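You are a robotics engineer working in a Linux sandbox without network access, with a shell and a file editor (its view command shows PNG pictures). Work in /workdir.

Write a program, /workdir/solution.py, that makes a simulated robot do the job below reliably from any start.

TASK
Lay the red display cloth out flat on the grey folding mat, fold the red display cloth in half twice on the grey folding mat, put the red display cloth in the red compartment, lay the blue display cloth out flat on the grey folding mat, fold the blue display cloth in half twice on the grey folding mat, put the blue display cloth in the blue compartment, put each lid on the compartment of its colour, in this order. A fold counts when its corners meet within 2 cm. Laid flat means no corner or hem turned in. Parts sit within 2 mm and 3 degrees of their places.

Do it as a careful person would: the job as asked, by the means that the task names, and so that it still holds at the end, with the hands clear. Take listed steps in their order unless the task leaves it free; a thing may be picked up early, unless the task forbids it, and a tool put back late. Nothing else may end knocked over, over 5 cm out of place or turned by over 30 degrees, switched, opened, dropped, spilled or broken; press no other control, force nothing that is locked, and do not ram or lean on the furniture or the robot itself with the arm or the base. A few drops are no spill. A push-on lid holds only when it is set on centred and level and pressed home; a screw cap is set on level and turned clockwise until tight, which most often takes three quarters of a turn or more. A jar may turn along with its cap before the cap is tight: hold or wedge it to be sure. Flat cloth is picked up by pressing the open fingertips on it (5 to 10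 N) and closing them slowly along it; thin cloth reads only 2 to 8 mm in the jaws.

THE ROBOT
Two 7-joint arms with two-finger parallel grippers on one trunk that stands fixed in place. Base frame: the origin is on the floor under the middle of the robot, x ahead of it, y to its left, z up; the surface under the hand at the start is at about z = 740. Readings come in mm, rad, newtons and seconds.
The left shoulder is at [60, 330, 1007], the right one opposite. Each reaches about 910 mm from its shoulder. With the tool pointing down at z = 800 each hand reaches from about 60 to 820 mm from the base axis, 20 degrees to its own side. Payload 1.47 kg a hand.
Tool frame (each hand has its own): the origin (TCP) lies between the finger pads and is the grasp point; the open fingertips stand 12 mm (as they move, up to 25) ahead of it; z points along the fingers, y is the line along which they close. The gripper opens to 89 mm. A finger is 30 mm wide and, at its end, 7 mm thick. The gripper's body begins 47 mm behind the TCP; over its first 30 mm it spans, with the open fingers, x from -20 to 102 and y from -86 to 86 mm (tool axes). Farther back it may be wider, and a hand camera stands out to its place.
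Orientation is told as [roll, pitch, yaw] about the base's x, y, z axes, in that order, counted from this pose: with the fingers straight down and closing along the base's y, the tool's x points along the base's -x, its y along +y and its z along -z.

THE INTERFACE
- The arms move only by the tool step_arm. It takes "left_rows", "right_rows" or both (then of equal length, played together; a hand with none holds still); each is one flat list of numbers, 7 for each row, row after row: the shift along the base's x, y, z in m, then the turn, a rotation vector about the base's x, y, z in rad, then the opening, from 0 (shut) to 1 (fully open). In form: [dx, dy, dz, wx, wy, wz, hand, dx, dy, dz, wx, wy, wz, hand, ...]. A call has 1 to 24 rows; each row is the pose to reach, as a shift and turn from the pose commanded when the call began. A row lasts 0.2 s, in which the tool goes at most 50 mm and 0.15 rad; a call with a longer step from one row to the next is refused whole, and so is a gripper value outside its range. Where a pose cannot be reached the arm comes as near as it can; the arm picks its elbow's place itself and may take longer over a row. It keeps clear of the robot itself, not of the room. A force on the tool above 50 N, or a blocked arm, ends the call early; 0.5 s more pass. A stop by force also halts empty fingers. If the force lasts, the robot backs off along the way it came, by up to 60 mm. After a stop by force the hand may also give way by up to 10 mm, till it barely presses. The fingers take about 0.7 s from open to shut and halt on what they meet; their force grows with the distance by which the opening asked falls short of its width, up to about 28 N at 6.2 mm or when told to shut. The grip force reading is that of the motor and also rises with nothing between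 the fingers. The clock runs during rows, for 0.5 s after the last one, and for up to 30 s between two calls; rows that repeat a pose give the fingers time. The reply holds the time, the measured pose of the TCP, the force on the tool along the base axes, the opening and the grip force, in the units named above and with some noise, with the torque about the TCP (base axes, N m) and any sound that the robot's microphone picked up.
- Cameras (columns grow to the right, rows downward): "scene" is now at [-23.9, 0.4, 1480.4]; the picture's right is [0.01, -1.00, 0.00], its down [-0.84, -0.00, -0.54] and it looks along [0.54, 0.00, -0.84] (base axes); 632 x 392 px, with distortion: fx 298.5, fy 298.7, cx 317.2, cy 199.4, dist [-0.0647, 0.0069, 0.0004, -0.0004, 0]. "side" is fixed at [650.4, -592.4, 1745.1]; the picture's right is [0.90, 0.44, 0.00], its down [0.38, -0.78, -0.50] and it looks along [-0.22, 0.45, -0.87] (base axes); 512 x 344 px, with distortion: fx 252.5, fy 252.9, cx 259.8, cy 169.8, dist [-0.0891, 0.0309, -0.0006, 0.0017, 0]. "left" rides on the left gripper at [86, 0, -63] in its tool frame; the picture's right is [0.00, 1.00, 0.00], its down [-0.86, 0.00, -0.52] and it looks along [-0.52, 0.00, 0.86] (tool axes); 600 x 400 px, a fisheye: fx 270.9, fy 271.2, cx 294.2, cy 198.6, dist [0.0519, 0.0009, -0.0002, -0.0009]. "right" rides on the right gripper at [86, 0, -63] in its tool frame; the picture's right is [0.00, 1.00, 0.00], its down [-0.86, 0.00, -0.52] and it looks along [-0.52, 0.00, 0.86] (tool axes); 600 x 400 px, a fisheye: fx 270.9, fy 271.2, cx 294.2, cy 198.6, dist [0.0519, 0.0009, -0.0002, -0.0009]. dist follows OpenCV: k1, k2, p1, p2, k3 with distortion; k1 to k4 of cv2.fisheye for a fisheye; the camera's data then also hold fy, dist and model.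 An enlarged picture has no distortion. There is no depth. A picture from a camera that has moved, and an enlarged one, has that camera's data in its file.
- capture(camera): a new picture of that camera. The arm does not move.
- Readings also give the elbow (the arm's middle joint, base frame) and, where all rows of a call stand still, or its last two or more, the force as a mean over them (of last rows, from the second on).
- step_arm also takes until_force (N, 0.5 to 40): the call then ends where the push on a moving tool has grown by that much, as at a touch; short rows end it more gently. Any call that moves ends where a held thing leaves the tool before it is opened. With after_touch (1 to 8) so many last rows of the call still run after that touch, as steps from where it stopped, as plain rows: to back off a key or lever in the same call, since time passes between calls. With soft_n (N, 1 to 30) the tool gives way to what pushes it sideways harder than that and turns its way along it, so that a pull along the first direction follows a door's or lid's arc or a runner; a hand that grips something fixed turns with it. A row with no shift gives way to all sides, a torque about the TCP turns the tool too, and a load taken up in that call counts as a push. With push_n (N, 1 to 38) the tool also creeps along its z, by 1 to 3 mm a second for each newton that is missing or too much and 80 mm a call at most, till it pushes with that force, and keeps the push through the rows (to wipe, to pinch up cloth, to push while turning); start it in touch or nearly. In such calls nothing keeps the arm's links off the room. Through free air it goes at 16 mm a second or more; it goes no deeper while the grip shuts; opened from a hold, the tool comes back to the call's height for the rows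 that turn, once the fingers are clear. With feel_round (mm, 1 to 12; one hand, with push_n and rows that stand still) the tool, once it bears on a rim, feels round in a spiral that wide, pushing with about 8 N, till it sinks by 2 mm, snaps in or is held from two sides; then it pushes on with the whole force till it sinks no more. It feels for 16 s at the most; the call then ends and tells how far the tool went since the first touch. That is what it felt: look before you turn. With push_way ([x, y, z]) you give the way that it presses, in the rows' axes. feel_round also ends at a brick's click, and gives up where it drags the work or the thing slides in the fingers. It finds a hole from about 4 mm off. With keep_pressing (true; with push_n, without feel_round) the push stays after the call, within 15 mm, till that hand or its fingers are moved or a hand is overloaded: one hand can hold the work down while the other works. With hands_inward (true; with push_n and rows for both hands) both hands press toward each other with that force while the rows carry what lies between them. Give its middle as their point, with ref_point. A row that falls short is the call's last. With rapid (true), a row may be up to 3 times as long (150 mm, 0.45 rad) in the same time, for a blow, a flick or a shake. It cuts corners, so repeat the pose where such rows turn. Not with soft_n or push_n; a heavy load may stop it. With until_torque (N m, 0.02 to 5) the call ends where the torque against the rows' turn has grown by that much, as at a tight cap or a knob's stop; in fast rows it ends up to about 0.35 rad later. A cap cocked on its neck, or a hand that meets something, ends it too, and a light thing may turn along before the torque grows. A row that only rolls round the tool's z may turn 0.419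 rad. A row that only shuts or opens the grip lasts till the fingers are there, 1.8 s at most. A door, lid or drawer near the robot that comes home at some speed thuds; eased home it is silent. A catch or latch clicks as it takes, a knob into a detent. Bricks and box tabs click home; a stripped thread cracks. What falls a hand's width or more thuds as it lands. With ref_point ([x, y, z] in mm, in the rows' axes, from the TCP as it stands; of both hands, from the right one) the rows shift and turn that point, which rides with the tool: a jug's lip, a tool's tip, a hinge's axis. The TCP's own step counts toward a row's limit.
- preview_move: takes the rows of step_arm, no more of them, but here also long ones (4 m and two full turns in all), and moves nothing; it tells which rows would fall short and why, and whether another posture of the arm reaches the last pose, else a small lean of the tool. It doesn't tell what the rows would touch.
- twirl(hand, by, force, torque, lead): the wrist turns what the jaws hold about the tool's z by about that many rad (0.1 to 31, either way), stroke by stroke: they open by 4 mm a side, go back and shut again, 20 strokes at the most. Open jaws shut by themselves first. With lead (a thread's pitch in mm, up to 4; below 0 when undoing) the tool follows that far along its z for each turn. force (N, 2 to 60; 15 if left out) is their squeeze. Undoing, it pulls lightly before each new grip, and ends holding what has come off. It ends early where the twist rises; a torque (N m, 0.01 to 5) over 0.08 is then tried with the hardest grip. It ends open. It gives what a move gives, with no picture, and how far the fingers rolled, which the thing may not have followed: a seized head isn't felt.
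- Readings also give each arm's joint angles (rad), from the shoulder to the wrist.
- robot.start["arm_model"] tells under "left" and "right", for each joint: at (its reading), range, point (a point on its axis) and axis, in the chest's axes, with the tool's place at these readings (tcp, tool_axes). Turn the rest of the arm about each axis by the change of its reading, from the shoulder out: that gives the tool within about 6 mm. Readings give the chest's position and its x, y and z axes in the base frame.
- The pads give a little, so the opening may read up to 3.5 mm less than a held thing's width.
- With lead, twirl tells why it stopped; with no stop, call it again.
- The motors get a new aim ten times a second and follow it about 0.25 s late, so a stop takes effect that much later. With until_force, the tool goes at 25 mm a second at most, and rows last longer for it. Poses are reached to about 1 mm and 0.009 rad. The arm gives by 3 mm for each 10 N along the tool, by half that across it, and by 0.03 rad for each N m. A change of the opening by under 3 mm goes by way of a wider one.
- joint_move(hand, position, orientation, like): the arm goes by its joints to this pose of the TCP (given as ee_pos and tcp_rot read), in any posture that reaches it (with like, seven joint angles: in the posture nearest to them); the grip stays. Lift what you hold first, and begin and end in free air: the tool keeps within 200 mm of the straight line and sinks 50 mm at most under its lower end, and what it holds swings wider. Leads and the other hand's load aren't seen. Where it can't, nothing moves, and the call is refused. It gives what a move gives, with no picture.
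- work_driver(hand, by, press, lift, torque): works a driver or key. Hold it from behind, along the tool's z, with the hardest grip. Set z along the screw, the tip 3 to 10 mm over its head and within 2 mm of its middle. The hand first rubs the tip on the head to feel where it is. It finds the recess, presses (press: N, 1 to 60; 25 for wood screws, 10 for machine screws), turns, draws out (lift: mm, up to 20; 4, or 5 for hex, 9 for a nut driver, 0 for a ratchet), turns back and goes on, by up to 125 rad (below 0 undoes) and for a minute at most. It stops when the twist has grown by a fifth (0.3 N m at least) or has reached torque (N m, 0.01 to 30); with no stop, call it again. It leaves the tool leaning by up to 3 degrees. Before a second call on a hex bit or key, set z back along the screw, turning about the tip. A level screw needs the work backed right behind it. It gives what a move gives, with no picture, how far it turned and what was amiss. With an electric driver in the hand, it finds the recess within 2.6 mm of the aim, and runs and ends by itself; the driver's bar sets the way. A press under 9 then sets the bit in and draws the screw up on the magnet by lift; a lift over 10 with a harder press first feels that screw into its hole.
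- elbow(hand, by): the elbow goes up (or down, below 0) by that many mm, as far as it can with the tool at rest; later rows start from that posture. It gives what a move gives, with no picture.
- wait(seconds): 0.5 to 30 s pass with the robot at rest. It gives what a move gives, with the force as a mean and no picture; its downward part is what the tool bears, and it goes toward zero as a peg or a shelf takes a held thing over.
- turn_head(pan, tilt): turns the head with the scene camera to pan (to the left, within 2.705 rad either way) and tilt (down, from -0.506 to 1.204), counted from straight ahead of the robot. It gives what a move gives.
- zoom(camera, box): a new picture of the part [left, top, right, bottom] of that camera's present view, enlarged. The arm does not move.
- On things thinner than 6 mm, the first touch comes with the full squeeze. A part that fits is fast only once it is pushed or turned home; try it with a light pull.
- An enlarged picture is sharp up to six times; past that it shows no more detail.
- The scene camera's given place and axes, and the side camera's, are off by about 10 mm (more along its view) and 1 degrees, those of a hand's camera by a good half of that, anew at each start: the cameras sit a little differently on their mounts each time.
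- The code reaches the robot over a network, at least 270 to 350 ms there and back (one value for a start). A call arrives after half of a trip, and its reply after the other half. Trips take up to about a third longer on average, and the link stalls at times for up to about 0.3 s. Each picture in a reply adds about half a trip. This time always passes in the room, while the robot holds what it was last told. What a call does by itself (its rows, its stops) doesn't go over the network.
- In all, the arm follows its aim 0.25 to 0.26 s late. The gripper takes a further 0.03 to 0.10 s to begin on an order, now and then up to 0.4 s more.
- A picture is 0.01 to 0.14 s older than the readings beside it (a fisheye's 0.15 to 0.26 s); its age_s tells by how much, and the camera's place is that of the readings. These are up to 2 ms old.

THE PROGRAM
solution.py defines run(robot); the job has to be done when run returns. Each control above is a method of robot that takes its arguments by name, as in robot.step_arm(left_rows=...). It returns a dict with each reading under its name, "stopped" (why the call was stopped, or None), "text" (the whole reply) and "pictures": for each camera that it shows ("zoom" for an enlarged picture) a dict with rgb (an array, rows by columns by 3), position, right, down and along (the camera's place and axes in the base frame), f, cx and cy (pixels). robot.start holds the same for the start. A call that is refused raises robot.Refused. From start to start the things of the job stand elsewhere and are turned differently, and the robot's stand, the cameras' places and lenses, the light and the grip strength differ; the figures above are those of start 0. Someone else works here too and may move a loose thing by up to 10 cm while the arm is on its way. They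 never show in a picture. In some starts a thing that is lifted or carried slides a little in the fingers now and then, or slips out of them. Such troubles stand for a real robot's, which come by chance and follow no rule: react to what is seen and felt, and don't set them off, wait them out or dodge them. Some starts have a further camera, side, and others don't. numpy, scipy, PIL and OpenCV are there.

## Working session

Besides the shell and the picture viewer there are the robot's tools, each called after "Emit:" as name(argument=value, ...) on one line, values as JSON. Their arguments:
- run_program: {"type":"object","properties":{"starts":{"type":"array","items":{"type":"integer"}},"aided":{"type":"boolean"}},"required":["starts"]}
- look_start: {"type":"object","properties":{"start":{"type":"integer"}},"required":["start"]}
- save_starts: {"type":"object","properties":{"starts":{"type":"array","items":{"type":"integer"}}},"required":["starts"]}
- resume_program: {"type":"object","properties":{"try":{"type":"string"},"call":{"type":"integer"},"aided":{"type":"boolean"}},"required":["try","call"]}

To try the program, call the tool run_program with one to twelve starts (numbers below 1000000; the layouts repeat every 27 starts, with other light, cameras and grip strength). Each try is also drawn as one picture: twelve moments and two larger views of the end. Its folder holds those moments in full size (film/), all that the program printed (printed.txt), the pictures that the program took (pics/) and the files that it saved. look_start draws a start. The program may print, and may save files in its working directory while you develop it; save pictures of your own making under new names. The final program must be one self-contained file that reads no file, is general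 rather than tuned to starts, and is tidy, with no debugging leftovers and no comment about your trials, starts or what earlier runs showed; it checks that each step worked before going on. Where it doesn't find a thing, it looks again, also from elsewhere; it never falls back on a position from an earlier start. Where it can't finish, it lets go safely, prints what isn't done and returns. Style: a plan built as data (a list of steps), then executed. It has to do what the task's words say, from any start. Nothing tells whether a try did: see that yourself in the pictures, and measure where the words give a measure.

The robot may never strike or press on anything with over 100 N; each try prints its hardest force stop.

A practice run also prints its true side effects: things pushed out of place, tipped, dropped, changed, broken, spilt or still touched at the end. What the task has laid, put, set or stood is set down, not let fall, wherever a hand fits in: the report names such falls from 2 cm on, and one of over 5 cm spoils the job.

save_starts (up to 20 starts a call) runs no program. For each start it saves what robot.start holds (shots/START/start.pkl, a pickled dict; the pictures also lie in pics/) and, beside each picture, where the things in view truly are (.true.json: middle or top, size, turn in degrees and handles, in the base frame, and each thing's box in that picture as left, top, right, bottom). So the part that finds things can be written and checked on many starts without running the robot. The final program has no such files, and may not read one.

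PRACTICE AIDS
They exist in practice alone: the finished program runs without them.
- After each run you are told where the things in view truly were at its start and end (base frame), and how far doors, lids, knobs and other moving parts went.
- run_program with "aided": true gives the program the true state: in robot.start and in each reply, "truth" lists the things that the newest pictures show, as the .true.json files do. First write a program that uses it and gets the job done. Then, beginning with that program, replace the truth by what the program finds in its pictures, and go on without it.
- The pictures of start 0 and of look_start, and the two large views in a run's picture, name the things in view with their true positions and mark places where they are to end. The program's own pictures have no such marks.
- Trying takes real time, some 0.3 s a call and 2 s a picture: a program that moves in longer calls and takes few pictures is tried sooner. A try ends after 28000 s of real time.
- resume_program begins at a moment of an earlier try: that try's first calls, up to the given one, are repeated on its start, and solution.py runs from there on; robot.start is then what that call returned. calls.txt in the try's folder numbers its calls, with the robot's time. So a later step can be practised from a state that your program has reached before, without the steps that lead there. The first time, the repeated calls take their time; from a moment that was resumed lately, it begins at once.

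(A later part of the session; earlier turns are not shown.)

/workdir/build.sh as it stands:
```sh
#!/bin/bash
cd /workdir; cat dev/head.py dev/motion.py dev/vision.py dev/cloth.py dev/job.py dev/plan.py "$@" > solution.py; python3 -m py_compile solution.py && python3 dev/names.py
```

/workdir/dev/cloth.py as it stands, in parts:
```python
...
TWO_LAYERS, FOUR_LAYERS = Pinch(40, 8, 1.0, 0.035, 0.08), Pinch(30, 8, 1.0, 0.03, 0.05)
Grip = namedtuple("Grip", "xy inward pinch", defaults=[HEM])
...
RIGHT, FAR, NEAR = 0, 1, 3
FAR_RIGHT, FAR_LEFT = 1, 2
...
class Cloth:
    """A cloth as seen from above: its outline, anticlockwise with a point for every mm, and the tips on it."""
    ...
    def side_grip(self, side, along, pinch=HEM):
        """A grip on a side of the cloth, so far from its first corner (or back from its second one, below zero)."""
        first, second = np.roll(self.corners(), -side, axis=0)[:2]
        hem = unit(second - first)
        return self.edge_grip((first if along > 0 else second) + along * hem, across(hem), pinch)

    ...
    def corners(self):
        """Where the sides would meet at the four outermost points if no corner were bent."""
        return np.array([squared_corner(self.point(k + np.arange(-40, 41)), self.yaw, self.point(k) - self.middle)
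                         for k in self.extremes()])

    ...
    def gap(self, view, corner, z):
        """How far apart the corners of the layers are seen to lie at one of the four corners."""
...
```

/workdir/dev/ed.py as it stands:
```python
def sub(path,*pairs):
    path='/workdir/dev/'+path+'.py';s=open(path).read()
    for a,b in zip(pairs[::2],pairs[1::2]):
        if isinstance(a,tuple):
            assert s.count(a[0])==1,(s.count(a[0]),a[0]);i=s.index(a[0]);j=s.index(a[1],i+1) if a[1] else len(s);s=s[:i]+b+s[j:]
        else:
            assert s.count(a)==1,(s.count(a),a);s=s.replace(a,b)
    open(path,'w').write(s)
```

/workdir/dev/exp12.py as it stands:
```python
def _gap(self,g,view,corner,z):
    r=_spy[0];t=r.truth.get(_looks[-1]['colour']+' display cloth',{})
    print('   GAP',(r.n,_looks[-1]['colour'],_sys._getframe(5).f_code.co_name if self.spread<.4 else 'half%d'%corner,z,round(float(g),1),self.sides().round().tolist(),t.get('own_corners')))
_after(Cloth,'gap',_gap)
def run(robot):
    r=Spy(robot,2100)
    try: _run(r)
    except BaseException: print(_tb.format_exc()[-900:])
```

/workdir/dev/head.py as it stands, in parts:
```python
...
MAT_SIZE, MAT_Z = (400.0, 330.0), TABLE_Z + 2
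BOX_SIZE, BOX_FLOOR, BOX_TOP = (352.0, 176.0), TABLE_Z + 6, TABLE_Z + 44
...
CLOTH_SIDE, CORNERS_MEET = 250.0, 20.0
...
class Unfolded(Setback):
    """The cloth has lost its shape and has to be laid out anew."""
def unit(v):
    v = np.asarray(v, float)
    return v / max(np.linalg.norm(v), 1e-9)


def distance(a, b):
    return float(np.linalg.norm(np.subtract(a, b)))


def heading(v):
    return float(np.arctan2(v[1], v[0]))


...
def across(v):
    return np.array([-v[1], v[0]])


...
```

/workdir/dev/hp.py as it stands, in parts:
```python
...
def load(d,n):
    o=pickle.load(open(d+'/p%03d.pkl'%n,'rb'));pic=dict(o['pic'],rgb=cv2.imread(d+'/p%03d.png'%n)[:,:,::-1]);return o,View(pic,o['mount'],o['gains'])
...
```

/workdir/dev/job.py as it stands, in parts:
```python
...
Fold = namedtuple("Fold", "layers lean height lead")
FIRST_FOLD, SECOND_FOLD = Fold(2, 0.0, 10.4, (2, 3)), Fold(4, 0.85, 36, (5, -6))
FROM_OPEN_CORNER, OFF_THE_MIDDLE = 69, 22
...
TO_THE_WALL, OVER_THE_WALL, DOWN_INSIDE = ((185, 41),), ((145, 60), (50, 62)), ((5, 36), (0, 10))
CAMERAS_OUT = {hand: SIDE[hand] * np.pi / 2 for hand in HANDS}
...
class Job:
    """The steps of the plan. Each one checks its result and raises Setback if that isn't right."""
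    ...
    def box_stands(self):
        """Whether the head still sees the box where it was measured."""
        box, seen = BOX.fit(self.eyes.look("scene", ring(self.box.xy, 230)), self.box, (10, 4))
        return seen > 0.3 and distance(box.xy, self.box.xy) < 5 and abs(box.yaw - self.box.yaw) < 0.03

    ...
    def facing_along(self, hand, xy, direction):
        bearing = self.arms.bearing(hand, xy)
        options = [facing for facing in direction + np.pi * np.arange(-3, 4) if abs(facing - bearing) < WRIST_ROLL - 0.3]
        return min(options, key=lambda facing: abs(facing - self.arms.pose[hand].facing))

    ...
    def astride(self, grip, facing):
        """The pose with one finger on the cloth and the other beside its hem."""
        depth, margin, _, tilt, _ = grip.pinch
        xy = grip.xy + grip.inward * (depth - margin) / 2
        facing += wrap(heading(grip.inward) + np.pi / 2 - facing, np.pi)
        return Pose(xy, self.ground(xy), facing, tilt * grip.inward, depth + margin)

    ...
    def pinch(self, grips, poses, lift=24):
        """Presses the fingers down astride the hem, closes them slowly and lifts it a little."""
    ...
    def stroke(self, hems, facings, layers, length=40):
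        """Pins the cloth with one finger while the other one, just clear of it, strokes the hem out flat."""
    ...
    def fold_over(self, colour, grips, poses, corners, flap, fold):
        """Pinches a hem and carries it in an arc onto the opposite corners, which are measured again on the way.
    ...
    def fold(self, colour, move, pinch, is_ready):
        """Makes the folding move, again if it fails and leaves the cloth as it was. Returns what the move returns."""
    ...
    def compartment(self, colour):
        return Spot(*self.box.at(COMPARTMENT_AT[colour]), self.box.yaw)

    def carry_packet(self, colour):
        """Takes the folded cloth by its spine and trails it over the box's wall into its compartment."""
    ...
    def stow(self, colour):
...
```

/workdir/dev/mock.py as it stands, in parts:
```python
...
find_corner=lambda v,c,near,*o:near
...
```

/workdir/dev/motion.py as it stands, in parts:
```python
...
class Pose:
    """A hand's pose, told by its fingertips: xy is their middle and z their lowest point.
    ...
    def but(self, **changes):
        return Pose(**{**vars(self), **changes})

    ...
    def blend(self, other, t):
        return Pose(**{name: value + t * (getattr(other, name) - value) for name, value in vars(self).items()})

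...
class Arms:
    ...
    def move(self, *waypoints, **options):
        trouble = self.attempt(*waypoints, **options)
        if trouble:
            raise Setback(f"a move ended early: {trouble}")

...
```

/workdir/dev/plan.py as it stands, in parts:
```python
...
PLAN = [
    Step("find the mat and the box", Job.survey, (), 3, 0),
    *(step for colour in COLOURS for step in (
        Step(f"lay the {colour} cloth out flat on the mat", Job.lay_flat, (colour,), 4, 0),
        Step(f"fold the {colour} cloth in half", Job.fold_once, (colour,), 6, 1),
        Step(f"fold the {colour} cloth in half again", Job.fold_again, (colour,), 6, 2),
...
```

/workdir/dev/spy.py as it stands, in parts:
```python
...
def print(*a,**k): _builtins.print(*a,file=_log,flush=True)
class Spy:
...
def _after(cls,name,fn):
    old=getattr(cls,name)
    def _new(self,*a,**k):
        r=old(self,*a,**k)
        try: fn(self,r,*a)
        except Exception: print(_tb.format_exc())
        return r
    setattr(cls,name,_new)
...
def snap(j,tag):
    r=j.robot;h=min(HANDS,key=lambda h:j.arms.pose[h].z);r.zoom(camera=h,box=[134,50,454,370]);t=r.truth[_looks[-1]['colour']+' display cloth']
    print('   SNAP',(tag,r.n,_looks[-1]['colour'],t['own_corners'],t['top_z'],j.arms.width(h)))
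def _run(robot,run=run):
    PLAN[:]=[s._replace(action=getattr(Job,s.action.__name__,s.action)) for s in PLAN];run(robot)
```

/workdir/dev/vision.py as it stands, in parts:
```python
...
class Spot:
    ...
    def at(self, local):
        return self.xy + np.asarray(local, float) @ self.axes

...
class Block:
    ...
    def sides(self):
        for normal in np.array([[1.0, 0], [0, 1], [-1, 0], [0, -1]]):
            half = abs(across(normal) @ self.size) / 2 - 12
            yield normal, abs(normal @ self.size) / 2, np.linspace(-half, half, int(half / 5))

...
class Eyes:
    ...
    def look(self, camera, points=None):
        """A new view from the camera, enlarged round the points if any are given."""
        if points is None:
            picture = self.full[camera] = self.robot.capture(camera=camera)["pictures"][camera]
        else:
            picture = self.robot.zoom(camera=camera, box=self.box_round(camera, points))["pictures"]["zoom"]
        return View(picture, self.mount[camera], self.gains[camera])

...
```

View /workdir/pics/m.png

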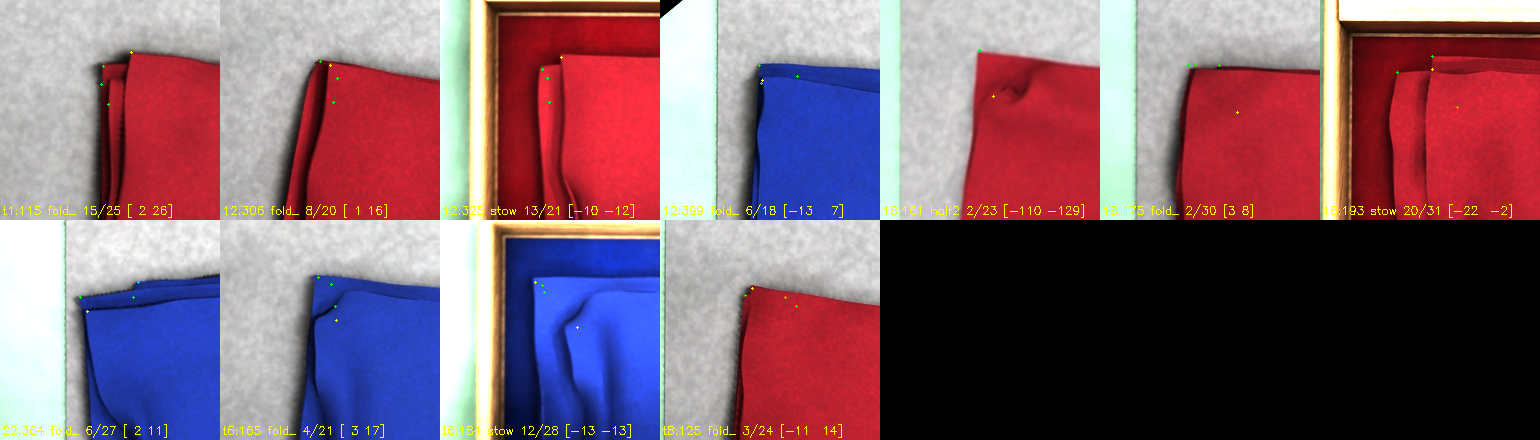

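```bash
cd /workdir/dev; cp job.py job_041.py; python3 - <<'E'
from ed import sub
sub('cloth','''    def gap(self, view, corner, z):
        """How far apart the corners of the layers are seen to lie at one of the four corners."""''','''    def gap(self, view, corner, z, hidden):
        """How far apart the layers' corners lie at one of the four corners: those in view and those known to be hidden."""''',
'''        return pdist([*outermost, point + insets @ axes]).max()''','''        return pdist([*outermost, point + insets @ axes, *(xy for xy in hidden if distance(xy, point) < 60)]).max()''',
'FAR_RIGHT, FAR_LEFT = 1, 2','FAR_RIGHT, FAR_LEFT, NEAR_LEFT = 1, 2, 3')
sub('job','clear=1.4 + 0.7 * layers','clear=1.7 + 0.5 * layers','MAT_Z + 0.8 * layers - 2.8','MAT_Z + 1.6 * layers - 2.2',
'((3, 8), (12, 18), (12, 36))','((0, 8), (6, 18), (6, 36))',
'Fold(2, 0.0, 10.4, (2, 3)), Fold(4, 0.85, 36, (5, -6))','Fold(2, 0.0, 10.4, (2, 1)), Fold(4, 0.85, 36, (5, -6))',
'MAT_Z + 4.8, self.facing','MAT_Z + 5.4, self.facing','(86, -2, 3)','(86, -1, 3)',
'''        Returns, by hand, where the hem then lies.
''','''        Returns the corners that it has covered.
''',
'''        for hand, (_, aim) in corners.items():
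            corner = find_corner(self.eyes.look(hand), colour, aim - 15 * way, self.cloth.yaw, aim - self.cloth.middle, self.box)
            goals[hand] = corner + beside[hand]
''','''        covered = {hand: find_corner(self.eyes.look(hand), colour, aim - 15 * way, self.cloth.yaw, aim - self.cloth.middle, self.box)
                   for hand, (_, aim) in corners.items()}
        goals = {hand: corner + beside[hand] for hand, corner in covered.items()}
''',
'''        hems = {hand: goal + flap * way for hand, goal in goals.items()}
        self.stroke({hand: Grip(hem, -way) for hand, hem in hems.items()}, facings, fold.layers, flap + 17)
        return hems
''','''        self.stroke({hand: Grip(goal + flap * way, -way) for hand, goal in goals.items()}, facings, fold.layers, flap + 17)
        return list(covered.values())
''',
'def check_corners(self, colour, cloth, view, corners, z):','def check_corners(self, colour, cloth, view, corners, z, hidden=()):',
'cloth.gap(view, corner, z)','cloth.gap(view, corner, z, hidden)',
'        self.fold(colour, self.halve,','        covered = self.fold(colour, self.halve,','(FAR_RIGHT, FAR_LEFT), MAT_Z + 1)','(FAR_RIGHT, FAR_LEFT), MAT_Z + 1, covered)',
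'''        open_corner = self.fold(colour, self.quarter, TWO_LAYERS, Cloth.lies_halved)
        self.see_packet(colour, open_corner - self.mat.axes.sum(axis=0) * CLOTH_SIDE / 4)''','''        covered = self.fold(colour, self.quarter, TWO_LAYERS, Cloth.lies_halved)
        self.see_packet(colour, covered[0] - self.mat.axes.sum(axis=0) * CLOTH_SIDE / 4, covered)''',
'def see_packet(self, colour, near):','def see_packet(self, colour, near, hidden=()):','(FAR_LEFT,), MAT_Z + 1)','(FAR_LEFT,), MAT_Z + 1, hidden)',
'''        self.fold_over(colour, grips, poses, {"left": (near_left, far_left), "right": (near_right, far_right)}, pinch.depth - 3, FIRST_FOLD)''',
'''        corners = {"left": (near_left, far_left), "right": (near_right, far_right)}
        return self.fold_over(colour, grips, poses, corners, pinch.depth - 3, FIRST_FOLD)''',
' and strokes the open corner down. Returns where that corner is.',' and strokes the open corner down.',
('        hem = self.fold_over(','    def press_spine'),'''        covered = self.fold_over(colour, {hand: grip}, {hand: pose}, {hand: (far_right, far_left)}, pinch.depth, SECOND_FOLD)
        corner = Grip(covered[0], unit(across(grip.inward) - grip.inward))
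        self.stroke({hand: corner}, {hand: self.facing_along(hand, corner.xy, heading(corner.inward) + np.pi / 2)}, 4, 56)
        return covered

''',
('    def carry_packet','        if not self.box_stands():\n            box, seen = find_box'),'''    def carry_packet(self, colour):
        """Takes the folded cloth by its spine and trails it over the box's wall into its compartment."""
        arms, hand, size = self.arms, "right", self.cloth.sides()
        if BY_THE_SPINE:
            grip, off, bias = self.cloth.side_grip(RIGHT, size[RIGHT] / 2 + OFF_THE_MIDDLE, FOUR_LAYERS), OFF_THE_MIDDLE, -5
        else:
            grip, off, bias = self.cloth.side_grip(NEAR, size[NEAR] / 2 - 10, FOUR_LAYERS), -10, 2
        self.pinch({hand: grip}, {hand: self.astride(grip, 0 if BY_THE_SPINE else CAMERAS_OUT[hand])})

        def way(stations):
            goal, last = self.compartment(colour), grip.pinch.depth - size[FAR] / 2 - 9
            return [{hand: Pose(goal.at((off * (1 - min(short, 100) / 90) + bias, last + short)), BOX_FLOOR + z, goal.yaw)}
                    for short, z in stations]

        held, at_the_wall = arms.pose[hand], way(TO_THE_WALL)[0][hand]
        turning = [{hand: held.blend(at_the_wall, turn).but(xy=held.xy + (at_the_wall.xy - held.xy) * shares - back * grip.inward)}
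                   for turn, shares, back in ((0.15, (0, 0.1), 14), (0.4, (0.05, 0.3), 24), (0.78, (0.4, 0.6), 15), (1, (0.85, 0.85), 0))]
        arms.move(*([] if BY_THE_SPINE else turning), *way(TO_THE_WALL), speed=100)
''',
'''0.0, 45 * place.axes.sum(axis=0))''','''0.0, np.array([45 if BY_THE_SPINE else -45, 45]) @ place.axes)''',
'view, (FAR_LEFT,), BOX_FLOOR + 4)','view, (FAR_LEFT if BY_THE_SPINE else NEAR_LEFT,), BOX_FLOOR + 4)',
'FLATTEN_ROUNDS = 12\n','FLATTEN_ROUNDS = 12\nBY_THE_SPINE = False\n')
sub('story','''            else: seen+=1;print(''','''            else:
                if z>745 and near: c=c@[[0,-1,0],[1,0,0],[0,0,1]];print('near',end='')
                seen+=1;print(''','''        if l.startswith('Trying')''','''        if l.startswith('   VARIANT'): near='near' in l
        if l.startswith('   SNAP') and os.environ.get('S'): t=eval(l[8:]);print('%s[%s]'%(t[0],off(np.array(t[3])[order]).split('|',1)[1]),end=' ')
        if l.startswith('Trying')''','import sys,','import os,sys,','n=0;lay=True','n=0;lay=near=True',
"'\\w*Error|Not done'","'\\w*Error|Not done: put the blue lid'")
E
cat > exp13.py <<'E'
def run(robot):
    r=Spy(robot,1600);k=[r.id]
    def put(j,c):
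        global BY_THE_SPINE
        k[0]+=1;BY_THE_SPINE=k[0]%4==0;print('   VARIANT','spine' if BY_THE_SPINE else 'near');j.stow(c)
    def lax(j,c,cloth,view,corners,z,hidden=()):
        if max(cloth.gap(view, corner, z, hidden) for corner in corners)>30: raise Unfolded('apart')
    Job.check_corners=lax
    _after(Job,'release',lambda j,res,*a:_sys._getframe(3).f_code.co_name=='quarter' and snap(j,'rel'))
    _after(Job,'box_stands',lambda j,res,*a:snap(j,'wall'))
    PLAN[:]=[s._replace(action={'stow':put}.get(s.action.__name__,s.action)) for s in PLAN[:-2]]
    try: _run(r)
    except BaseException: print(_tb.format_exc()[-900:])
E
cd ..; python3 dev/mock.py; ./build.sh dev/spy.py dev/exp12.py dev/exp13.py
```

```text
0.0s [600. -36.](440, 86) ok 1009
0.0s [ 605. -169.](490, -64) ok 1087
0.0s [469. -36.](640, 86) ok 1018
0.0s [719. -86.](640, 36) ok 1034
0.0s [ 669. -169.](590, -64) ok 1083
0.0s [ 600. -219.](440, -114) ok 1073
0.0s [ 619. -119.](540, -14) ok 1075
```

```bash
cd /workdir; python3 - <<'E'
import pickle,glob
for d in sorted(glob.glob('runs/041*')):
    s=d[-2:]
    for l in pickle.load(open(d+'/looks.pkl','rb')):
        if l['step']!='lay_flat': continue
        if l.get('flat'): s+=' FLAT%d |'%(100*l['truth']['lies_open'])
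        elif l['grips']: s+=' %d%s%s'%(100*l['truth']['lies_open'],l.get('kind'),'x'*(min(l.get('widths',{0:0}).values())<.6))
    print(s)
E
```

```text
t1 20s 42d 56h FLAT99 | 27s 49dx 46h 94S FLAT99 | 51s 54h 94S FLAT100 | 85hx 94S 94S FLAT96 | 27s 48d 42h
12 28s 42d 43t 69h FLAT96 | 47s 49dx 60h 97S FLAT98 | 27s 27s 36s 44s 36d 49t FLAT96 | 24s 49d 52h 88h FLAT95 |
13 25s 47d 56h 81h FLAT98 | 27s 25s 25s 35s 38s 34s 32s 47d
14 27s 49d 52h FLAT98 | 49s 36s 49d 34s 72h FLAT98 | 39s 45s 59h 93S 93S FLAT95 | 30s 38d 56h 98S FLAT97 |
16 28s 51d 52h 98S 97S 99S 95S 97S 95S FLAT98 | 27sx 27s 33s 35d 62h 94S FLAT97 | 27s 34s 38d 50t 51s 53d 46t 65s 43d 40t 89S
17 37s 39d 61h FLAT97 | 37s 42d 39t 76h 91S 37s 65h FLAT98 | 25s 44d 46tx 55h FLAT96 | 49s 33s 42d 51t 92S
18 26s 53d 61h FLAT98 | 49s 33s 55dx 49s 48d 43t 90S FLAT97 | 44s 54d 37s 47d 45t 94S 98S 87h 97S 66s 42d 56h 89S
t2 21s 38d 48t FLAT95 | 54h 54s 41d 56h 75hx 76h 84h FLAT96 | 18s 45d 47t 74h FLAT96 | 27s 51d 56t 97S
22 28s 41d 57h FLAT98 | 27s 45s 43d 56h FLAT95 | 27s 27s 31s 53h FLAT97 | 19s 45d 19s 22s 54d 49t FLAT98 | 28s
t3 32s 54d 49t 93S 76h 96S 98S FLAT96 | 43s 53h 86h FLAT96 | 51s 36s 47s 43d 50s 43d 49t 91S 97S FLAT94 | 28s 34s 36s 37d
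t6 17s 64h FLAT97 | 26s 46d 56h FLAT98 |
t8 19s 48d 60h 27s 44dx 44h 64h FLAT97 | 28s 48s 38d 56h FLAT99 | 27s 17s 48d 40t 79h 81h FLAT97 | 32s 36s 40s 35d 32s 41d 52h FLAT96 |
```

Emit:
run_program(starts=[0,4,5,7,9,10,15,19,20,23,24,26], aided=true)

```text
start 0: the program ran to its end; ended at 805 s after 269 calls; force stops 0; side effects: display cloth red is still touched; picture: runs/042_start0/film.png
truly, at the start (base frame, mm): red display cloth middle [363.0, 347.0, 761.0], its own corners [[402.0, 351.0, 743.0], [421.0, 288.0, 744.0], [406.0, 251.0, 743.0], [281.0, 377.0, 742.0]], 24% lying open; grey folding mat top [440.0, 86.0, 742.0], turned -90.0 degrees; red compartment top [337.0, -197.0, 746.0], turned -90.0 degrees; blue display cloth middle [593.0, 396.0, 760.0], its own corners [[571.0, 419.0, 741.0], [584.0, 476.0, 759.0], [686.0, 464.0, 745.0], [531.0, 369.0, 760.0]], 22% lying open; blue compartment top [513.0, -197.0, 746.0], turned -90.0 degrees; red box lid middle [592.0, -411.0, 756.0], turned 166.0 degrees; blue box lid middle [346.0, -426.0, 756.0], turned -175.0 degrees; cloth box middle [425.0, -197.0, 762.0], turned -90.0 degrees
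truly, at the end (base frame, mm): red display cloth middle [359.0, 162.0, 752.0], its own corners [[446.0, 192.0, 745.0], [323.0, 292.0, 746.0], [410.0, 160.0, 743.0], [403.0, 1.0, 748.0]], 56% lying open; grey folding mat top [440.0, 86.0, 742.0], turned -90.0 degrees; red compartment top [337.0, -197.0, 746.0], turned -90.0 degrees; blue display cloth middle [593.0, 396.0, 760.0], its own corners [[571.0, 419.0, 741.0], [584.0, 476.0, 759.0], [686.0, 464.0, 745.0], [531.0, 369.0, 760.0]], 22% lying open; blue compartment top [513.0, -197.0, 746.0], turned -90.0 degrees; red box lid middle [592.0, -411.0, 756.0], turned 166.0 degrees; blue box lid middle [346.0, -426.0, 756.0], turned -175.0 degrees

start 4: the program ran to its end; ended at 830 s after 300 calls; force stops 0; side effects: display cloth blue is still touched; picture: runs/042_start4/film.png
truly, at the start (base frame, mm): red display cloth middle [428.0, 343.0, 761.0], its own corners [[455.0, 323.0, 741.0], [434.0, 263.0, 758.0], [375.0, 241.0, 744.0], [394.0, 419.0, 742.0]], 24% lying open; grey folding mat top [490.0, 86.0, 742.0], turned -90.0 degrees; red compartment top [387.0, -197.0, 746.0], turned -90.0 degrees; blue display cloth middle [621.0, 428.0, 761.0], its own corners [[603.0, 453.0, 742.0], [625.0, 504.0, 753.0], [720.0, 486.0, 741.0], [545.0, 415.0, 741.0]], 22% lying open; blue compartment top [563.0, -197.0, 746.0], turned -90.0 degrees; red box lid middle [598.0, -419.0, 756.0], turned 156.0 degrees; blue box lid middle [378.0, -419.0, 756.0], turned -90.0 degrees; cloth box middle [475.0, -197.0, 762.0], turned -90.0 degrees
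truly, at the end (base frame, mm): red display cloth middle [387.0, -204.0, 751.0], its own corners [[329.0, -139.0, 753.0], [329.0, -139.0, 755.0], [331.0, -138.0, 756.0], [334.0, -139.0, 747.0]], 26% lying open; grey folding mat top [490.0, 86.0, 742.0], turned -90.0 degrees; red compartment top [387.0, -197.0, 746.0], turned -90.0 degrees; blue display cloth middle [454.0, 119.0, 755.0], its own corners [[402.0, 293.0, 781.0], [487.0, 127.0, 749.0], [443.0, -22.0, 786.0], [420.0, 149.0, 743.0]], 34% lying open; blue compartment top [563.0, -197.0, 746.0], turned -90.0 degrees; red box lid middle [598.0, -419.0, 756.0], turned 156.0 degrees; blue box lid middle [378.0, -419.0, 756.0], turned -90.0 degrees; cloth box middle [475.0, -197.0, 762.0], turned -90.0 degrees

start 5: the program ran to its end; ended at 671 s after 239 calls; force stops 0; side effects: none; picture: runs/042_start5/film.png
truly, at the start (base frame, mm): red display cloth middle [469.0, 235.0, 756.0], its own corners [[495.0, 223.0, 742.0], [491.0, 168.0, 749.0], [411.0, 131.0, 748.0], [556.0, 242.0, 741.0]], 25% lying open; grey folding mat top [490.0, -64.0, 742.0], turned -90.0 degrees; red compartment top [387.0, -347.0, 746.0], turned -90.0 degrees; blue display cloth middle [595.0, 196.0, 758.0], its own corners [[572.0, 228.0, 743.0], [578.0, 295.0, 762.0], [622.0, 293.0, 749.0], [649.0, 104.0, 743.0]], 28% lying open; blue compartment top [563.0, -347.0, 746.0], turned -90.0 degrees; red box lid middle [762.0, -580.0, 756.0], turned -136.0 degrees; blue box lid middle [466.0, -611.0, 756.0], turned 5.0 degrees; cloth box middle [475.0, -347.0, 762.0], turned -90.0 degrees
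truly, at the end (base frame, mm): red display cloth middle [386.0, -350.0, 752.0], its own corners [[325.0, -284.0, 752.0], [322.0, -296.0, 757.0], [325.0, -294.0, 758.0], [338.0, -284.0, 747.0]], 26% lying open; grey folding mat top [490.0, -64.0, 742.0], turned -90.0 degrees; red compartment top [387.0, -347.0, 746.0], turned -90.0 degrees; blue display cloth middle [562.0, -354.0, 752.0], its own corners [[500.0, -299.0, 750.0], [495.0, -297.0, 757.0], [493.0, -305.0, 756.0], [504.0, -295.0, 747.0]], 25% lying open; blue compartment top [563.0, -347.0, 746.0], turned -90.0 degrees; red box lid middle [762.0, -580.0, 756.0], turned -136.0 degrees; blue box lid middle [466.0, -611.0, 756.0], turned 5.0 degrees; cloth box middle [475.0, -347.0, 762.0], turned -90.0 degrees

start 7: the program ran to its end; ended at 879 s after 290 calls; force stops 1, the hardest at 50 N; side effects: none; picture: runs/042_start7/film.png
truly, at the start (base frame, mm): red display cloth middle [454.0, 285.0, 757.0], its own corners [[509.0, 307.0, 748.0], [535.0, 261.0, 749.0], [439.0, 168.0, 742.0], [398.0, 334.0, 750.0]], 28% lying open; grey folding mat top [590.0, -14.0, 742.0], turned -90.0 degrees; red compartment top [487.0, -297.0, 746.0], turned -90.0 degrees; blue display cloth middle [695.0, 297.0, 760.0], its own corners [[644.0, 315.0, 743.0], [667.0, 377.0, 751.0], [770.0, 373.0, 742.0], [736.0, 212.0, 741.0]], 28% lying open; blue compartment top [663.0, -297.0, 746.0], turned -90.0 degrees; red box lid middle [759.0, -505.0, 756.0], turned -95.0 degrees; blue box lid middle [522.0, -520.0, 756.0], turned -79.0 degrees
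truly, at the end (base frame, mm): red display cloth middle [617.0, 67.0, 747.0], its own corners [[670.0, 131.0, 744.0], [668.0, 131.0, 747.0], [666.0, 137.0, 753.0], [687.0, 117.0, 743.0]], 28% lying open; grey folding mat top [590.0, -14.0, 742.0], turned -90.0 degrees; red compartment top [487.0, -297.0, 746.0], turned -90.0 degrees; blue display cloth middle [695.0, 297.0, 760.0], its own corners [[644.0, 315.0, 743.0], [667.0, 377.0, 751.0], [770.0, 373.0, 742.0], [736.0, 212.0, 741.0]], 28% lying open; blue compartment top [663.0, -297.0, 746.0], turned -90.0 degrees; red box lid middle [759.0, -505.0, 756.0], turned -95.0 degrees; blue box lid middle [522.0, -520.0, 756.0], turned -79.0 degrees; cloth box middle [575.0, -297.0, 762.0], turned -90.0 degrees

start 9: the program ran to its end; ended at 808 s after 273 calls; force stops 0; side effects: display cloth red is still touched; picture: runs/042_start9/film.png
truly, at the start (base frame, mm): red display cloth middle [417.0, 254.0, 755.0], its own corners [[449.0, 237.0, 741.0], [437.0, 177.0, 758.0], [389.0, 124.0, 743.0], [356.0, 360.0, 743.0]], 34% lying open; grey folding mat top [490.0, -14.0, 742.0], turned -90.0 degrees; red compartment top [387.0, -297.0, 746.0], turned -90.0 degrees; blue display cloth middle [643.0, 305.0, 761.0], its own corners [[624.0, 321.0, 742.0], [636.0, 374.0, 752.0], [738.0, 352.0, 741.0], [569.0, 344.0, 741.0]], 22% lying open; blue compartment top [563.0, -297.0, 746.0], turned -90.0 degrees; red box lid middle [639.0, -571.0, 756.0], turned -20.0 degrees; blue box lid middle [406.0, -557.0, 756.0], turned -89.0 degrees; cloth box middle [475.0, -297.0, 762.0], turned -90.0 degrees
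truly, at the end (base frame, mm): red display cloth middle [485.0, -8.0, 744.0], its own corners [[614.0, -122.0, 753.0], [376.0, -135.0, 746.0], [346.0, 107.0, 743.0], [581.0, 117.0, 742.0]], 93% lying open; grey folding mat top [490.0, -14.0, 742.0], turned -90.0 degrees; red compartment top [387.0, -297.0, 746.0], turned -90.0 degrees; blue display cloth middle [643.0, 305.0, 761.0], its own corners [[624.0, 321.0, 742.0], [636.0, 374.0, 752.0], [738.0, 352.0, 741.0], [569.0, 344.0, 741.0]], 22% lying open; blue compartment top [563.0, -297.0, 746.0], turned -90.0 degrees; red box lid middle [639.0, -571.0, 756.0], turned -20.0 degrees; blue box lid middle [406.0, -557.0, 756.0], turned -89.0 degrees; cloth box middle [475.0, -297.0, 762.0], turned -90.0 degrees

start 10: the program ran to its end; ended at 778 s after 249 calls; force stops 0; side effects: display cloth red is still touched; picture: runs/042_start10/film.png
truly, at the start (base frame, mm): red display cloth middle [549.0, 368.0, 761.0], its own corners [[581.0, 350.0, 742.0], [617.0, 303.0, 763.0], [580.0, 278.0, 741.0], [485.0, 436.0, 741.0]], 24% lying open; grey folding mat top [640.0, 86.0, 742.0], turned -90.0 degrees; red compartment top [537.0, -197.0, 746.0], turned -90.0 degrees; blue display cloth middle [738.0, 389.0, 758.0], its own corners [[718.0, 401.0, 741.0], [737.0, 468.0, 758.0], [784.0, 468.0, 741.0], [662.0, 401.0, 741.0]], 22% lying open; blue compartment top [713.0, -197.0, 746.0], turned -90.0 degrees; red box lid middle [790.0, -476.0, 756.0], turned 94.0 degrees; blue box lid middle [559.0, -431.0, 756.0], turned -129.0 degrees; cloth box middle [625.0, -197.0, 762.0], turned -90.0 degrees
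truly, at the end (base frame, mm): red display cloth middle [575.0, 106.0, 753.0], its own corners [[526.0, 101.0, 743.0], [541.0, 229.0, 743.0], [705.0, 87.0, 772.0], [551.0, 11.0, 743.0]], 49% lying open; grey folding mat top [640.0, 86.0, 742.0], turned -90.0 degrees; red compartment top [537.0, -197.0, 746.0], turned -90.0 degrees; blue display cloth middle [738.0, 389.0, 758.0], its own corners [[718.0, 401.0, 741.0], [737.0, 468.0, 758.0], [784.0, 468.0, 741.0], [662.0, 401.0, 741.0]], 22% lying open; blue compartment top [713.0, -197.0, 746.0], turned -90.0 degrees; red box lid middle [790.0, -476.0, 756.0], turned 94.0 degrees; blue box lid middle [559.0, -431.0, 756.0], turned -129.0 degrees; cloth box middle [625.0, -197.0, 762.0], turned -90.0 degrees

start 15: the program ran to its end; ended at 803 s after 265 calls; force stops 0; side effects: display cloth blue is still touched; picture: runs/042_start15/film.png
truly, at the start (base frame, mm): red display cloth middle [397.0, 218.0, 761.0], its own corners [[424.0, 198.0, 742.0], [425.0, 138.0, 756.0], [377.0, 118.0, 741.0], [437.0, 291.0, 757.0]], 20% lying open; grey folding mat top [490.0, -114.0, 742.0], turned -90.0 degrees; red compartment top [387.0, -397.0, 746.0], turned -90.0 degrees; blue display cloth middle [642.0, 162.0, 759.0], its own corners [[616.0, 171.0, 741.0], [613.0, 230.0, 754.0], [667.0, 276.0, 741.0], [570.0, 146.0, 741.0]], 22% lying open; blue compartment top [563.0, -397.0, 746.0], turned -90.0 degrees; red box lid middle [649.0, -645.0, 756.0], turned 65.0 degrees; blue box lid middle [428.0, -663.0, 756.0], turned -87.0 degrees; cloth box middle [475.0, -397.0, 762.0], turned -90.0 degrees
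truly, at the end (base frame, mm): red display cloth middle [388.0, -404.0, 752.0], its own corners [[452.0, -344.0, 762.0], [442.0, -349.0, 748.0], [449.0, -348.0, 751.0], [423.0, -338.0, 748.0]], 25% lying open; grey folding mat top [490.0, -114.0, 742.0], turned -90.0 degrees; red compartment top [387.0, -397.0, 746.0], turned -90.0 degrees; blue display cloth middle [471.0, -119.0, 915.0], its own corners [[482.0, 4.0, 1021.0], [455.0, 2.0, 797.0], [442.0, -246.0, 797.0], [484.0, -228.0, 1020.0]], 18% lying open; blue compartment top [563.0, -397.0, 746.0], turned -90.0 degrees; red box lid middle [649.0, -645.0, 756.0], turned 65.0 degrees; blue box lid middle [428.0, -663.0, 756.0], turned -87.0 degrees; cloth box middle [475.0, -397.0, 762.0], turned -90.0 degrees

start 19: the program ran to its end; ended at 855 s after 289 calls; force stops 0; side effects: display cloth blue is still touched; picture: runs/042_start19/film.png
truly, at the start (base frame, mm): red display cloth middle [352.0, 232.0, 758.0], its own corners [[381.0, 215.0, 742.0], [377.0, 164.0, 747.0], [293.0, 129.0, 741.0], [340.0, 291.0, 759.0]], 22% lying open; grey folding mat top [440.0, -114.0, 742.0], turned -90.0 degrees; red compartment top [337.0, -397.0, 746.0], turned -90.0 degrees; blue display cloth middle [625.0, 154.0, 760.0], its own corners [[588.0, 179.0, 741.0], [611.0, 235.0, 750.0], [668.0, 257.0, 745.0], [571.0, 105.0, 779.0]], 22% lying open; blue compartment top [513.0, -397.0, 746.0], turned -90.0 degrees; red box lid middle [528.0, -625.0, 756.0], turned -89.0 degrees; blue box lid middle [318.0, -595.0, 756.0], turned -95.0 degrees; cloth box middle [425.0, -397.0, 762.0], turned -90.0 degrees
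truly, at the end (base frame, mm): red display cloth middle [334.0, -406.0, 751.0], its own corners [[390.0, -346.0, 748.0], [395.0, -349.0, 759.0], [375.0, -341.0, 749.0], [390.0, -346.0, 756.0]], 25% lying open; grey folding mat top [440.0, -114.0, 742.0], turned -90.0 degrees; red compartment top [337.0, -397.0, 746.0], turned -90.0 degrees; blue display cloth middle [419.0, -97.0, 748.0], its own corners [[365.0, 64.0, 741.0], [377.0, -101.0, 746.0], [379.0, -261.0, 753.0], [456.0, -24.0, 747.0]], 40% lying open; blue compartment top [513.0, -397.0, 746.0], turned -90.0 degrees; red box lid middle [528.0, -625.0, 756.0], turned -89.0 degrees; blue box lid middle [318.0, -595.0, 756.0], turned -95.0 degrees; cloth box middle [425.0, -397.0, 762.0], turned -90.0 degrees

start 20: the program ran to its end; ended at 634 s after 228 calls; force stops 0; side effects: none; picture: runs/042_start20/film.png
truly, at the start (base frame, mm): red display cloth middle [378.0, 362.0, 757.0], its own corners [[404.0, 331.0, 741.0], [395.0, 277.0, 752.0], [261.0, 318.0, 741.0], [452.0, 399.0, 754.0]], 27% lying open; grey folding mat top [490.0, 36.0, 742.0], turned -90.0 degrees; red compartment top [387.0, -247.0, 746.0], turned -90.0 degrees; blue display cloth middle [604.0, 343.0, 760.0], its own corners [[591.0, 356.0, 742.0], [611.0, 407.0, 752.0], [674.0, 432.0, 741.0], [534.0, 368.0, 741.0]], 21% lying open; blue compartment top [563.0, -247.0, 746.0], turned -90.0 degrees; red box lid middle [594.0, -493.0, 756.0], turned 100.0 degrees; blue box lid middle [388.0, -455.0, 756.0], turned -177.0 degrees; cloth box middle [475.0, -247.0, 762.0], turned -90.0 degrees
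truly, at the end (base frame, mm): red display cloth middle [383.0, -251.0, 750.0], its own corners [[324.0, -189.0, 749.0], [332.0, -195.0, 770.0], [319.0, -195.0, 752.0], [321.0, -191.0, 749.0]], 27% lying open; grey folding mat top [490.0, 36.0, 742.0], turned -90.0 degrees; red compartment top [387.0, -247.0, 746.0], turned -90.0 degrees; blue display cloth middle [557.0, -252.0, 752.0], its own corners [[486.0, -201.0, 757.0], [488.0, -201.0, 755.0], [491.0, -201.0, 752.0], [500.0, -194.0, 749.0]], 25% lying open; blue compartment top [563.0, -247.0, 746.0], turned -90.0 degrees; red box lid middle [594.0, -493.0, 756.0], turned 100.0 degrees; blue box lid middle [388.0, -455.0, 756.0], turned -177.0 degrees; cloth box middle [475.0, -247.0, 762.0], turned -90.0 degrees

start 23: the program ran to its end; ended at 879 s after 274 calls; force stops 0; side effects: display cloth red is still touched; picture: runs/042_start23/film.png
truly, at the start (base frame, mm): red display cloth middle [488.0, 346.0, 759.0], its own corners [[534.0, 367.0, 743.0], [565.0, 317.0, 757.0], [537.0, 248.0, 742.0], [451.0, 401.0, 753.0]], 24% lying open; grey folding mat top [590.0, 36.0, 742.0], turned -90.0 degrees; red compartment top [487.0, -247.0, 746.0], turned -90.0 degrees; blue display cloth middle [718.0, 358.0, 765.0], its own corners [[712.0, 383.0, 741.0], [752.0, 433.0, 757.0], [788.0, 413.0, 741.0], [647.0, 351.0, 741.0]], 18% lying open; blue compartment top [663.0, -247.0, 746.0], turned -90.0 degrees; red box lid middle [744.0, -499.0, 756.0], turned 115.0 degrees; blue box lid middle [492.0, -483.0, 756.0], turned 121.0 degrees; cloth box middle [575.0, -247.0, 762.0], turned -90.0 degrees
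truly, at the end (base frame, mm): red display cloth middle [608.0, 118.0, 748.0], its own corners [[665.0, 159.0, 743.0], [662.0, 161.0, 746.0], [685.0, 177.0, 747.0], [665.0, 181.0, 756.0]], 29% lying open; grey folding mat top [590.0, 36.0, 742.0], turned -90.0 degrees; red compartment top [488.0, -250.0, 746.0], turned -91.0 degrees; blue display cloth middle [718.0, 358.0, 765.0], its own corners [[712.0, 383.0, 741.0], [752.0, 433.0, 757.0], [788.0, 413.0, 741.0], [647.0, 351.0, 741.0]], 18% lying open; blue compartment top [664.0, -252.0, 746.0], turned -91.0 degrees; red box lid middle [744.0, -499.0, 756.0], turned 115.0 degrees; blue box lid middle [492.0, -483.0, 756.0], turned 121.0 degrees; cloth box middle [576.0, -251.0, 762.0], turned -91.0 degrees

start 24: the program ran to its end; ended at 815 s after 263 calls; force stops 0; side effects: display cloth blue is still touched; picture: runs/042_start24/film.png
truly, at the start (base frame, mm): red display cloth middle [389.0, 294.0, 758.0], its own corners [[435.0, 298.0, 742.0], [474.0, 261.0, 756.0], [387.0, 181.0, 741.0], [339.0, 359.0, 741.0]], 28% lying open; grey folding mat top [490.0, -14.0, 742.0], turned -90.0 degrees; red compartment top [387.0, -297.0, 746.0], turned -90.0 degrees; blue display cloth middle [557.0, 285.0, 759.0], its own corners [[528.0, 309.0, 741.0], [558.0, 370.0, 742.0], [565.0, 375.0, 741.0], [601.0, 183.0, 743.0]], 30% lying open; blue compartment top [563.0, -297.0, 746.0], turned -90.0 degrees; red box lid middle [729.0, -518.0, 756.0], turned -11.0 degrees; blue box lid middle [448.0, -540.0, 756.0], turned 176.0 degrees; cloth box middle [475.0, -297.0, 762.0], turned -90.0 degrees
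truly, at the end (base frame, mm): red display cloth middle [389.0, -292.0, 752.0], its own corners [[339.0, -220.0, 747.0], [333.0, -247.0, 749.0], [325.0, -229.0, 752.0], [332.0, -225.0, 751.0]], 27% lying open; grey folding mat top [490.0, -14.0, 742.0], turned -90.0 degrees; red compartment top [387.0, -297.0, 746.0], turned -90.0 degrees; blue display cloth middle [425.0, 22.0, 748.0], its own corners [[447.0, -17.0, 743.0], [348.0, 170.0, 741.0], [564.0, 45.0, 744.0], [404.0, -78.0, 743.0]], 62% lying open; blue compartment top [563.0, -297.0, 746.0], turned -90.0 degrees; red box lid middle [729.0, -518.0, 756.0], turned -11.0 degrees; blue box lid middle [448.0, -540.0, 756.0], turned 176.0 degrees; cloth box middle [475.0, -297.0, 762.0], turned -90.0 degrees

start 26: the program ran to its end; ended at 841 s after 271 calls; force stops 0; side effects: display cloth red is still touched; picture: runs/042_start26/film.png
truly, at the start (base frame, mm): red display cloth middle [485.0, 303.0, 764.0], its own corners [[514.0, 314.0, 742.0], [538.0, 260.0, 751.0], [522.0, 219.0, 741.0], [513.0, 370.0, 772.0]], 20% lying open; grey folding mat top [540.0, -14.0, 742.0], turned -90.0 degrees; red compartment top [437.0, -297.0, 746.0], turned -90.0 degrees; blue display cloth middle [688.0, 247.0, 763.0], its own corners [[675.0, 270.0, 741.0], [678.0, 334.0, 763.0], [727.0, 329.0, 741.0], [645.0, 180.0, 765.0]], 19% lying open; blue compartment top [613.0, -297.0, 746.0], turned -90.0 degrees; red box lid middle [819.0, -531.0, 756.0], turned 31.0 degrees; blue box lid middle [471.0, -551.0, 756.0], turned 23.0 degrees; cloth box middle [525.0, -297.0, 762.0], turned -90.0 degrees
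truly, at the end (base frame, mm): red display cloth middle [492.0, -30.0, 984.0], its own corners [[470.0, -77.0, 974.0], [485.0, 32.0, 865.0], [491.0, 134.0, 1018.0], [518.0, -71.0, 932.0]], 17% lying open; grey folding mat top [540.0, -14.0, 742.0], turned -90.0 degrees; red compartment top [437.0, -297.0, 746.0], turned -90.0 degrees; blue display cloth middle [688.0, 247.0, 763.0], its own corners [[675.0, 270.0, 741.0], [678.0, 334.0, 763.0], [727.0, 329.0, 741.0], [645.0, 180.0, 765.0]], 19% lying open; blue compartment top [613.0, -297.0, 746.0], turned -90.0 degrees; red box lid middle [819.0, -531.0, 756.0], turned 31.0 degrees; blue box lid middle [471.0, -551.0, 756.0], turned 23.0 degrees; cloth box middle [525.0, -297.0, 762.0], turned -90.0 degrees
```

```bash
cd /workdir; S=1 python3 dev/story.py runs/042*
```

```text
0:
  r76 TypeError: _gap() takes 5 positional arguments but 6 were gi TypeError: _gap() takes 5 positional arguments but 6 were gi rel[-14,10,4|3,-6,17] TypeError: _gap() takes 5 positional arguments but 6 were gi TypeError: _gap() takes 5 positional arguments but 6 were gi wall[-105,-50,6|-94,-48,14] X130 the red cloth does not lie folded in its compartment. 
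  r170 <miss> X179 the red cloth no longer lies ready for it. 
  r200 TypeError: _gap() takes 5 positional arguments but 6 were gi TypeError: _gap() takes 5 positional arguments but 6 were gi rel[-16,8,6|-4,-7,3] TypeError: _gap() takes 5 positional arguments but 6 were gi TypeError: _gap() takes 5 positional arguments but 6 were gi wall[-98,-52,0|-70,-51,-2] X254 the red cloth does not lie folded in its compartment. 
10:X156 the red cloth does not come flat. 
  r167 TypeError: _gap() takes 5 positional arguments but 6 were gi TypeError: _gap() takes 5 positional arguments but 6 were gi rel[-24,-244,5|-45,-244,10] <BUNCH> rel[5,4,15|-19,6,14] TypeError: _gap() takes 5 positional arguments but 6 were gi TypeError: _gap() takes 5 positional arguments but 6 were gi wall[-17,-8,6|-2,-32,7] X232 the red cloth does not lie folded in its compartment. 
15:X153 the red cloth does not come flat. 
  r164 TypeError: _gap() takes 5 positional arguments but 6 were gi TypeError: _gap() takes 5 positional arguments but 6 were gi rel[-13,13,-2|8,8,15] TypeError: _gap() takes 5 positional arguments but 6 were gi TypeError: _gap() takes 5 positional arguments but 6 were gi wall[-10,13,-2|17,1,7] TypeError: _gap() takes 5 positional arguments but 6 were gi OK <miss> 
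19:
  r70 X83 half [137 266 129 265]  R(28,17,14) L(0,10,11) 
  r103 TypeError: _gap() takes 5 positional arguments but 6 were gi TypeError: _gap() takes 5 positional arguments but 6 were gi rel[-15,13,-1|4,6,12] TypeError: _gap() takes 5 positional arguments but 6 were gi TypeError: _gap() takes 5 positional arguments but 6 were gi wall[-12,14,-1|7,0,11] TypeError: _gap() takes 5 positional arguments but 6 were gi OK <miss> 
  b219 TypeError: _gap() takes 5 positional arguments but 6 were gi TypeError: _gap() takes 5 positional arguments but 6 were gi rel[-6,5,14|-9,4,17] TypeError: _gap() takes 5 positional arguments but 6 were gi TypeError: _gap() takes 5 positional arguments but 6 were gi wall[-12,-7,8|-10,-1,7] TypeError: _gap() takes 5 positional arguments but 6 were gi X274  
20:
  r77 TypeError: _gap() takes 5 positional arguments but 6 were gi TypeError: _gap() takes 5 positional arguments but 6 were gi rel[3,1,5|5,-50,27] TypeError: _gap() takes 5 positional arguments but 6 were gi TypeError: _gap() takes 5 positional arguments but 6 were gi wall[-1,6,3|9,7,19] TypeError: _gap() takes 5 positional arguments but 6 were gi OK <miss> 
  b180 TypeError: _gap() takes 5 positional arguments but 6 were gi TypeError: _gap() takes 5 positional arguments but 6 were gi rel[-1,-5,17|-5,-9,13] TypeError: _gap() takes 5 positional arguments but 6 were gi TypeError: _gap() takes 5 positional arguments but 6 were gi wall[-4,2,6|-3,1,8] TypeError: _gap() takes 5 positional arguments but 6 were gi OK 
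23:X165 the red cloth does not come flat. 
  r237 TypeError: _gap() takes 5 positional arguments but 6 were gi TypeError: _gap() takes 5 positional arguments but 6 were gi rel[1,11,10|-18,7,13] X265 four [135 142 134 147] -4,1,4|17,18,3|8,23,0 
24:
  r68 TypeError: _gap() takes 5 positional arguments but 6 were gi TypeError: _gap() takes 5 positional arguments but 6 were gi rel[0,8,10|2,2,11] TypeError: _gap() takes 5 positional arguments but 6 were gi TypeError: _gap() takes 5 positional arguments but 6 were gi wall[-7,0,5|1,3,4] TypeError: _gap() takes 5 positional arguments but 6 were gi OK <miss> 
  b171 TypeError: _gap() takes 5 positional arguments but 6 were gi TypeError: _gap() takes 5 positional arguments but 6 were gi rel[-4,17,8|-2,6,6] TypeError: _gap() takes 5 positional arguments but 6 were gi TypeError: _gap() takes 5 positional arguments but 6 were gi wall[-11,-3,2|-4,3,2] X226 the blue cloth does not lie folded in its compartment. 
26:<the hands would meet> 
  r79 TypeError: _gap() takes 5 positional arguments but 6 were gi TypeError: _gap() takes 5 positional arguments but 6 were gi rel[-19,13,3|-10,6,4] TypeError: _gap() takes 5 positional arguments but 6 were gi TypeError: _gap() takes 5 positional arguments but 6 were gi wall[-71,-76,7|-65,-70,5] X133 the red cloth does not lie folded in its compartment. 
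  r197 TypeError: _gap() takes 5 positional arguments but 6 were gi TypeError: _gap() takes 5 positional arguments but 6 were gi rel[-12,1,16|3,-4,14] TypeError: _gap() takes 5 positional arguments but 6 were gi TypeError: _gap() takes 5 positional arguments but 6 were gi wall[-6,-3,9|5,-17,4] X254 the red cloth does not lie folded in its compartment. 
4:
  r55 TypeError: _gap() takes 5 positional arguments but 6 were gi TypeError: _gap() takes 5 positional arguments but 6 were gi rel[4,1,12|2,-3,12] TypeError: _gap() takes 5 positional arguments but 6 were gi TypeError: _gap() takes 5 positional arguments but 6 were gi wall[-2,5,7|1,8,8] TypeError: _gap() takes 5 positional arguments but 6 were gi OK 
  b138 TypeError: _gap() takes 5 positional arguments but 6 were gi TypeError: _gap() takes 5 positional arguments but 6 were gi rel[-1,-247,11|7,-252,6] <BUNCH> rel[-12,2,2|1,-7,12] TypeError: _gap() takes 5 positional arguments but 6 were gi TypeError: _gap() takes 5 positional arguments but 6 were gi wall[-19,-70,4|-14,-61,9] X204 the blue cloth does not lie folded in its compartment. 
  b270 X284 half [141 240 132 264]  R(37,20,6) L(-2,-2,13) 
5:
  r69 TypeError: _gap() takes 5 positional arguments but 6 were gi TypeError: _gap() takes 5 positional arguments but 6 were gi rel[13,-5,13|7,-6,12] TypeError: _gap() takes 5 positional arguments but 6 were gi TypeError: _gap() takes 5 positional arguments but 6 were gi wall[-3,10,9|-1,9,10] TypeError: _gap() takes 5 positional arguments but 6 were gi OK <miss> <miss> 
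  b191 TypeError: _gap() takes 5 positional arguments but 6 were gi TypeError: _gap() takes 5 positional arguments but 6 were gi rel[9,5,15|2,2,13] TypeError: _gap() takes 5 positional arguments but 6 were gi TypeError: _gap() takes 5 positional arguments but 6 were gi wall[-4,6,9|-1,0,7] TypeError: _gap() takes 5 positional arguments but 6 were gi OK 
7:
  r66 TypeError: _gap() takes 5 positional arguments but 6 were gi TypeError: _gap() takes 5 positional arguments but 6 were gi rel[-2,7,14|-6,-3,6] X94 four [134 139 135 147] 1,-1,1|16,18,0|18,16,0 
  r187 X200 half [129 260 139 260]  R(-12,9,13) L(-25,0,0) 
  r255 TypeError: _gap() takes 5 positional arguments but 6 were gi TypeError: _gap() takes 5 positional arguments but 6 were gi rel[-7,6,12|-3,-7,7] X283 four [138 138 147 135] -2,0,3|-4,6,9|17,-14,-1 
9:
  r94 TypeError: _gap() takes 5 positional arguments but 6 were gi TypeError: _gap() takes 5 positional arguments but 6 were gi rel[-6,15,8|4,1,11] X125 four [134 143 134 138] -6,-4,2|-6,15,6|5,3,3 
  r201 TypeError: _gap() takes 5 positional arguments but 6 were gi TypeError: _gap() takes 5 positional arguments but 6 were gi rel[-10,5,12|-3,-14,13] X229 four [133 143 133 138] -7,-1,7|-10,13,11|3,-7,10 
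```

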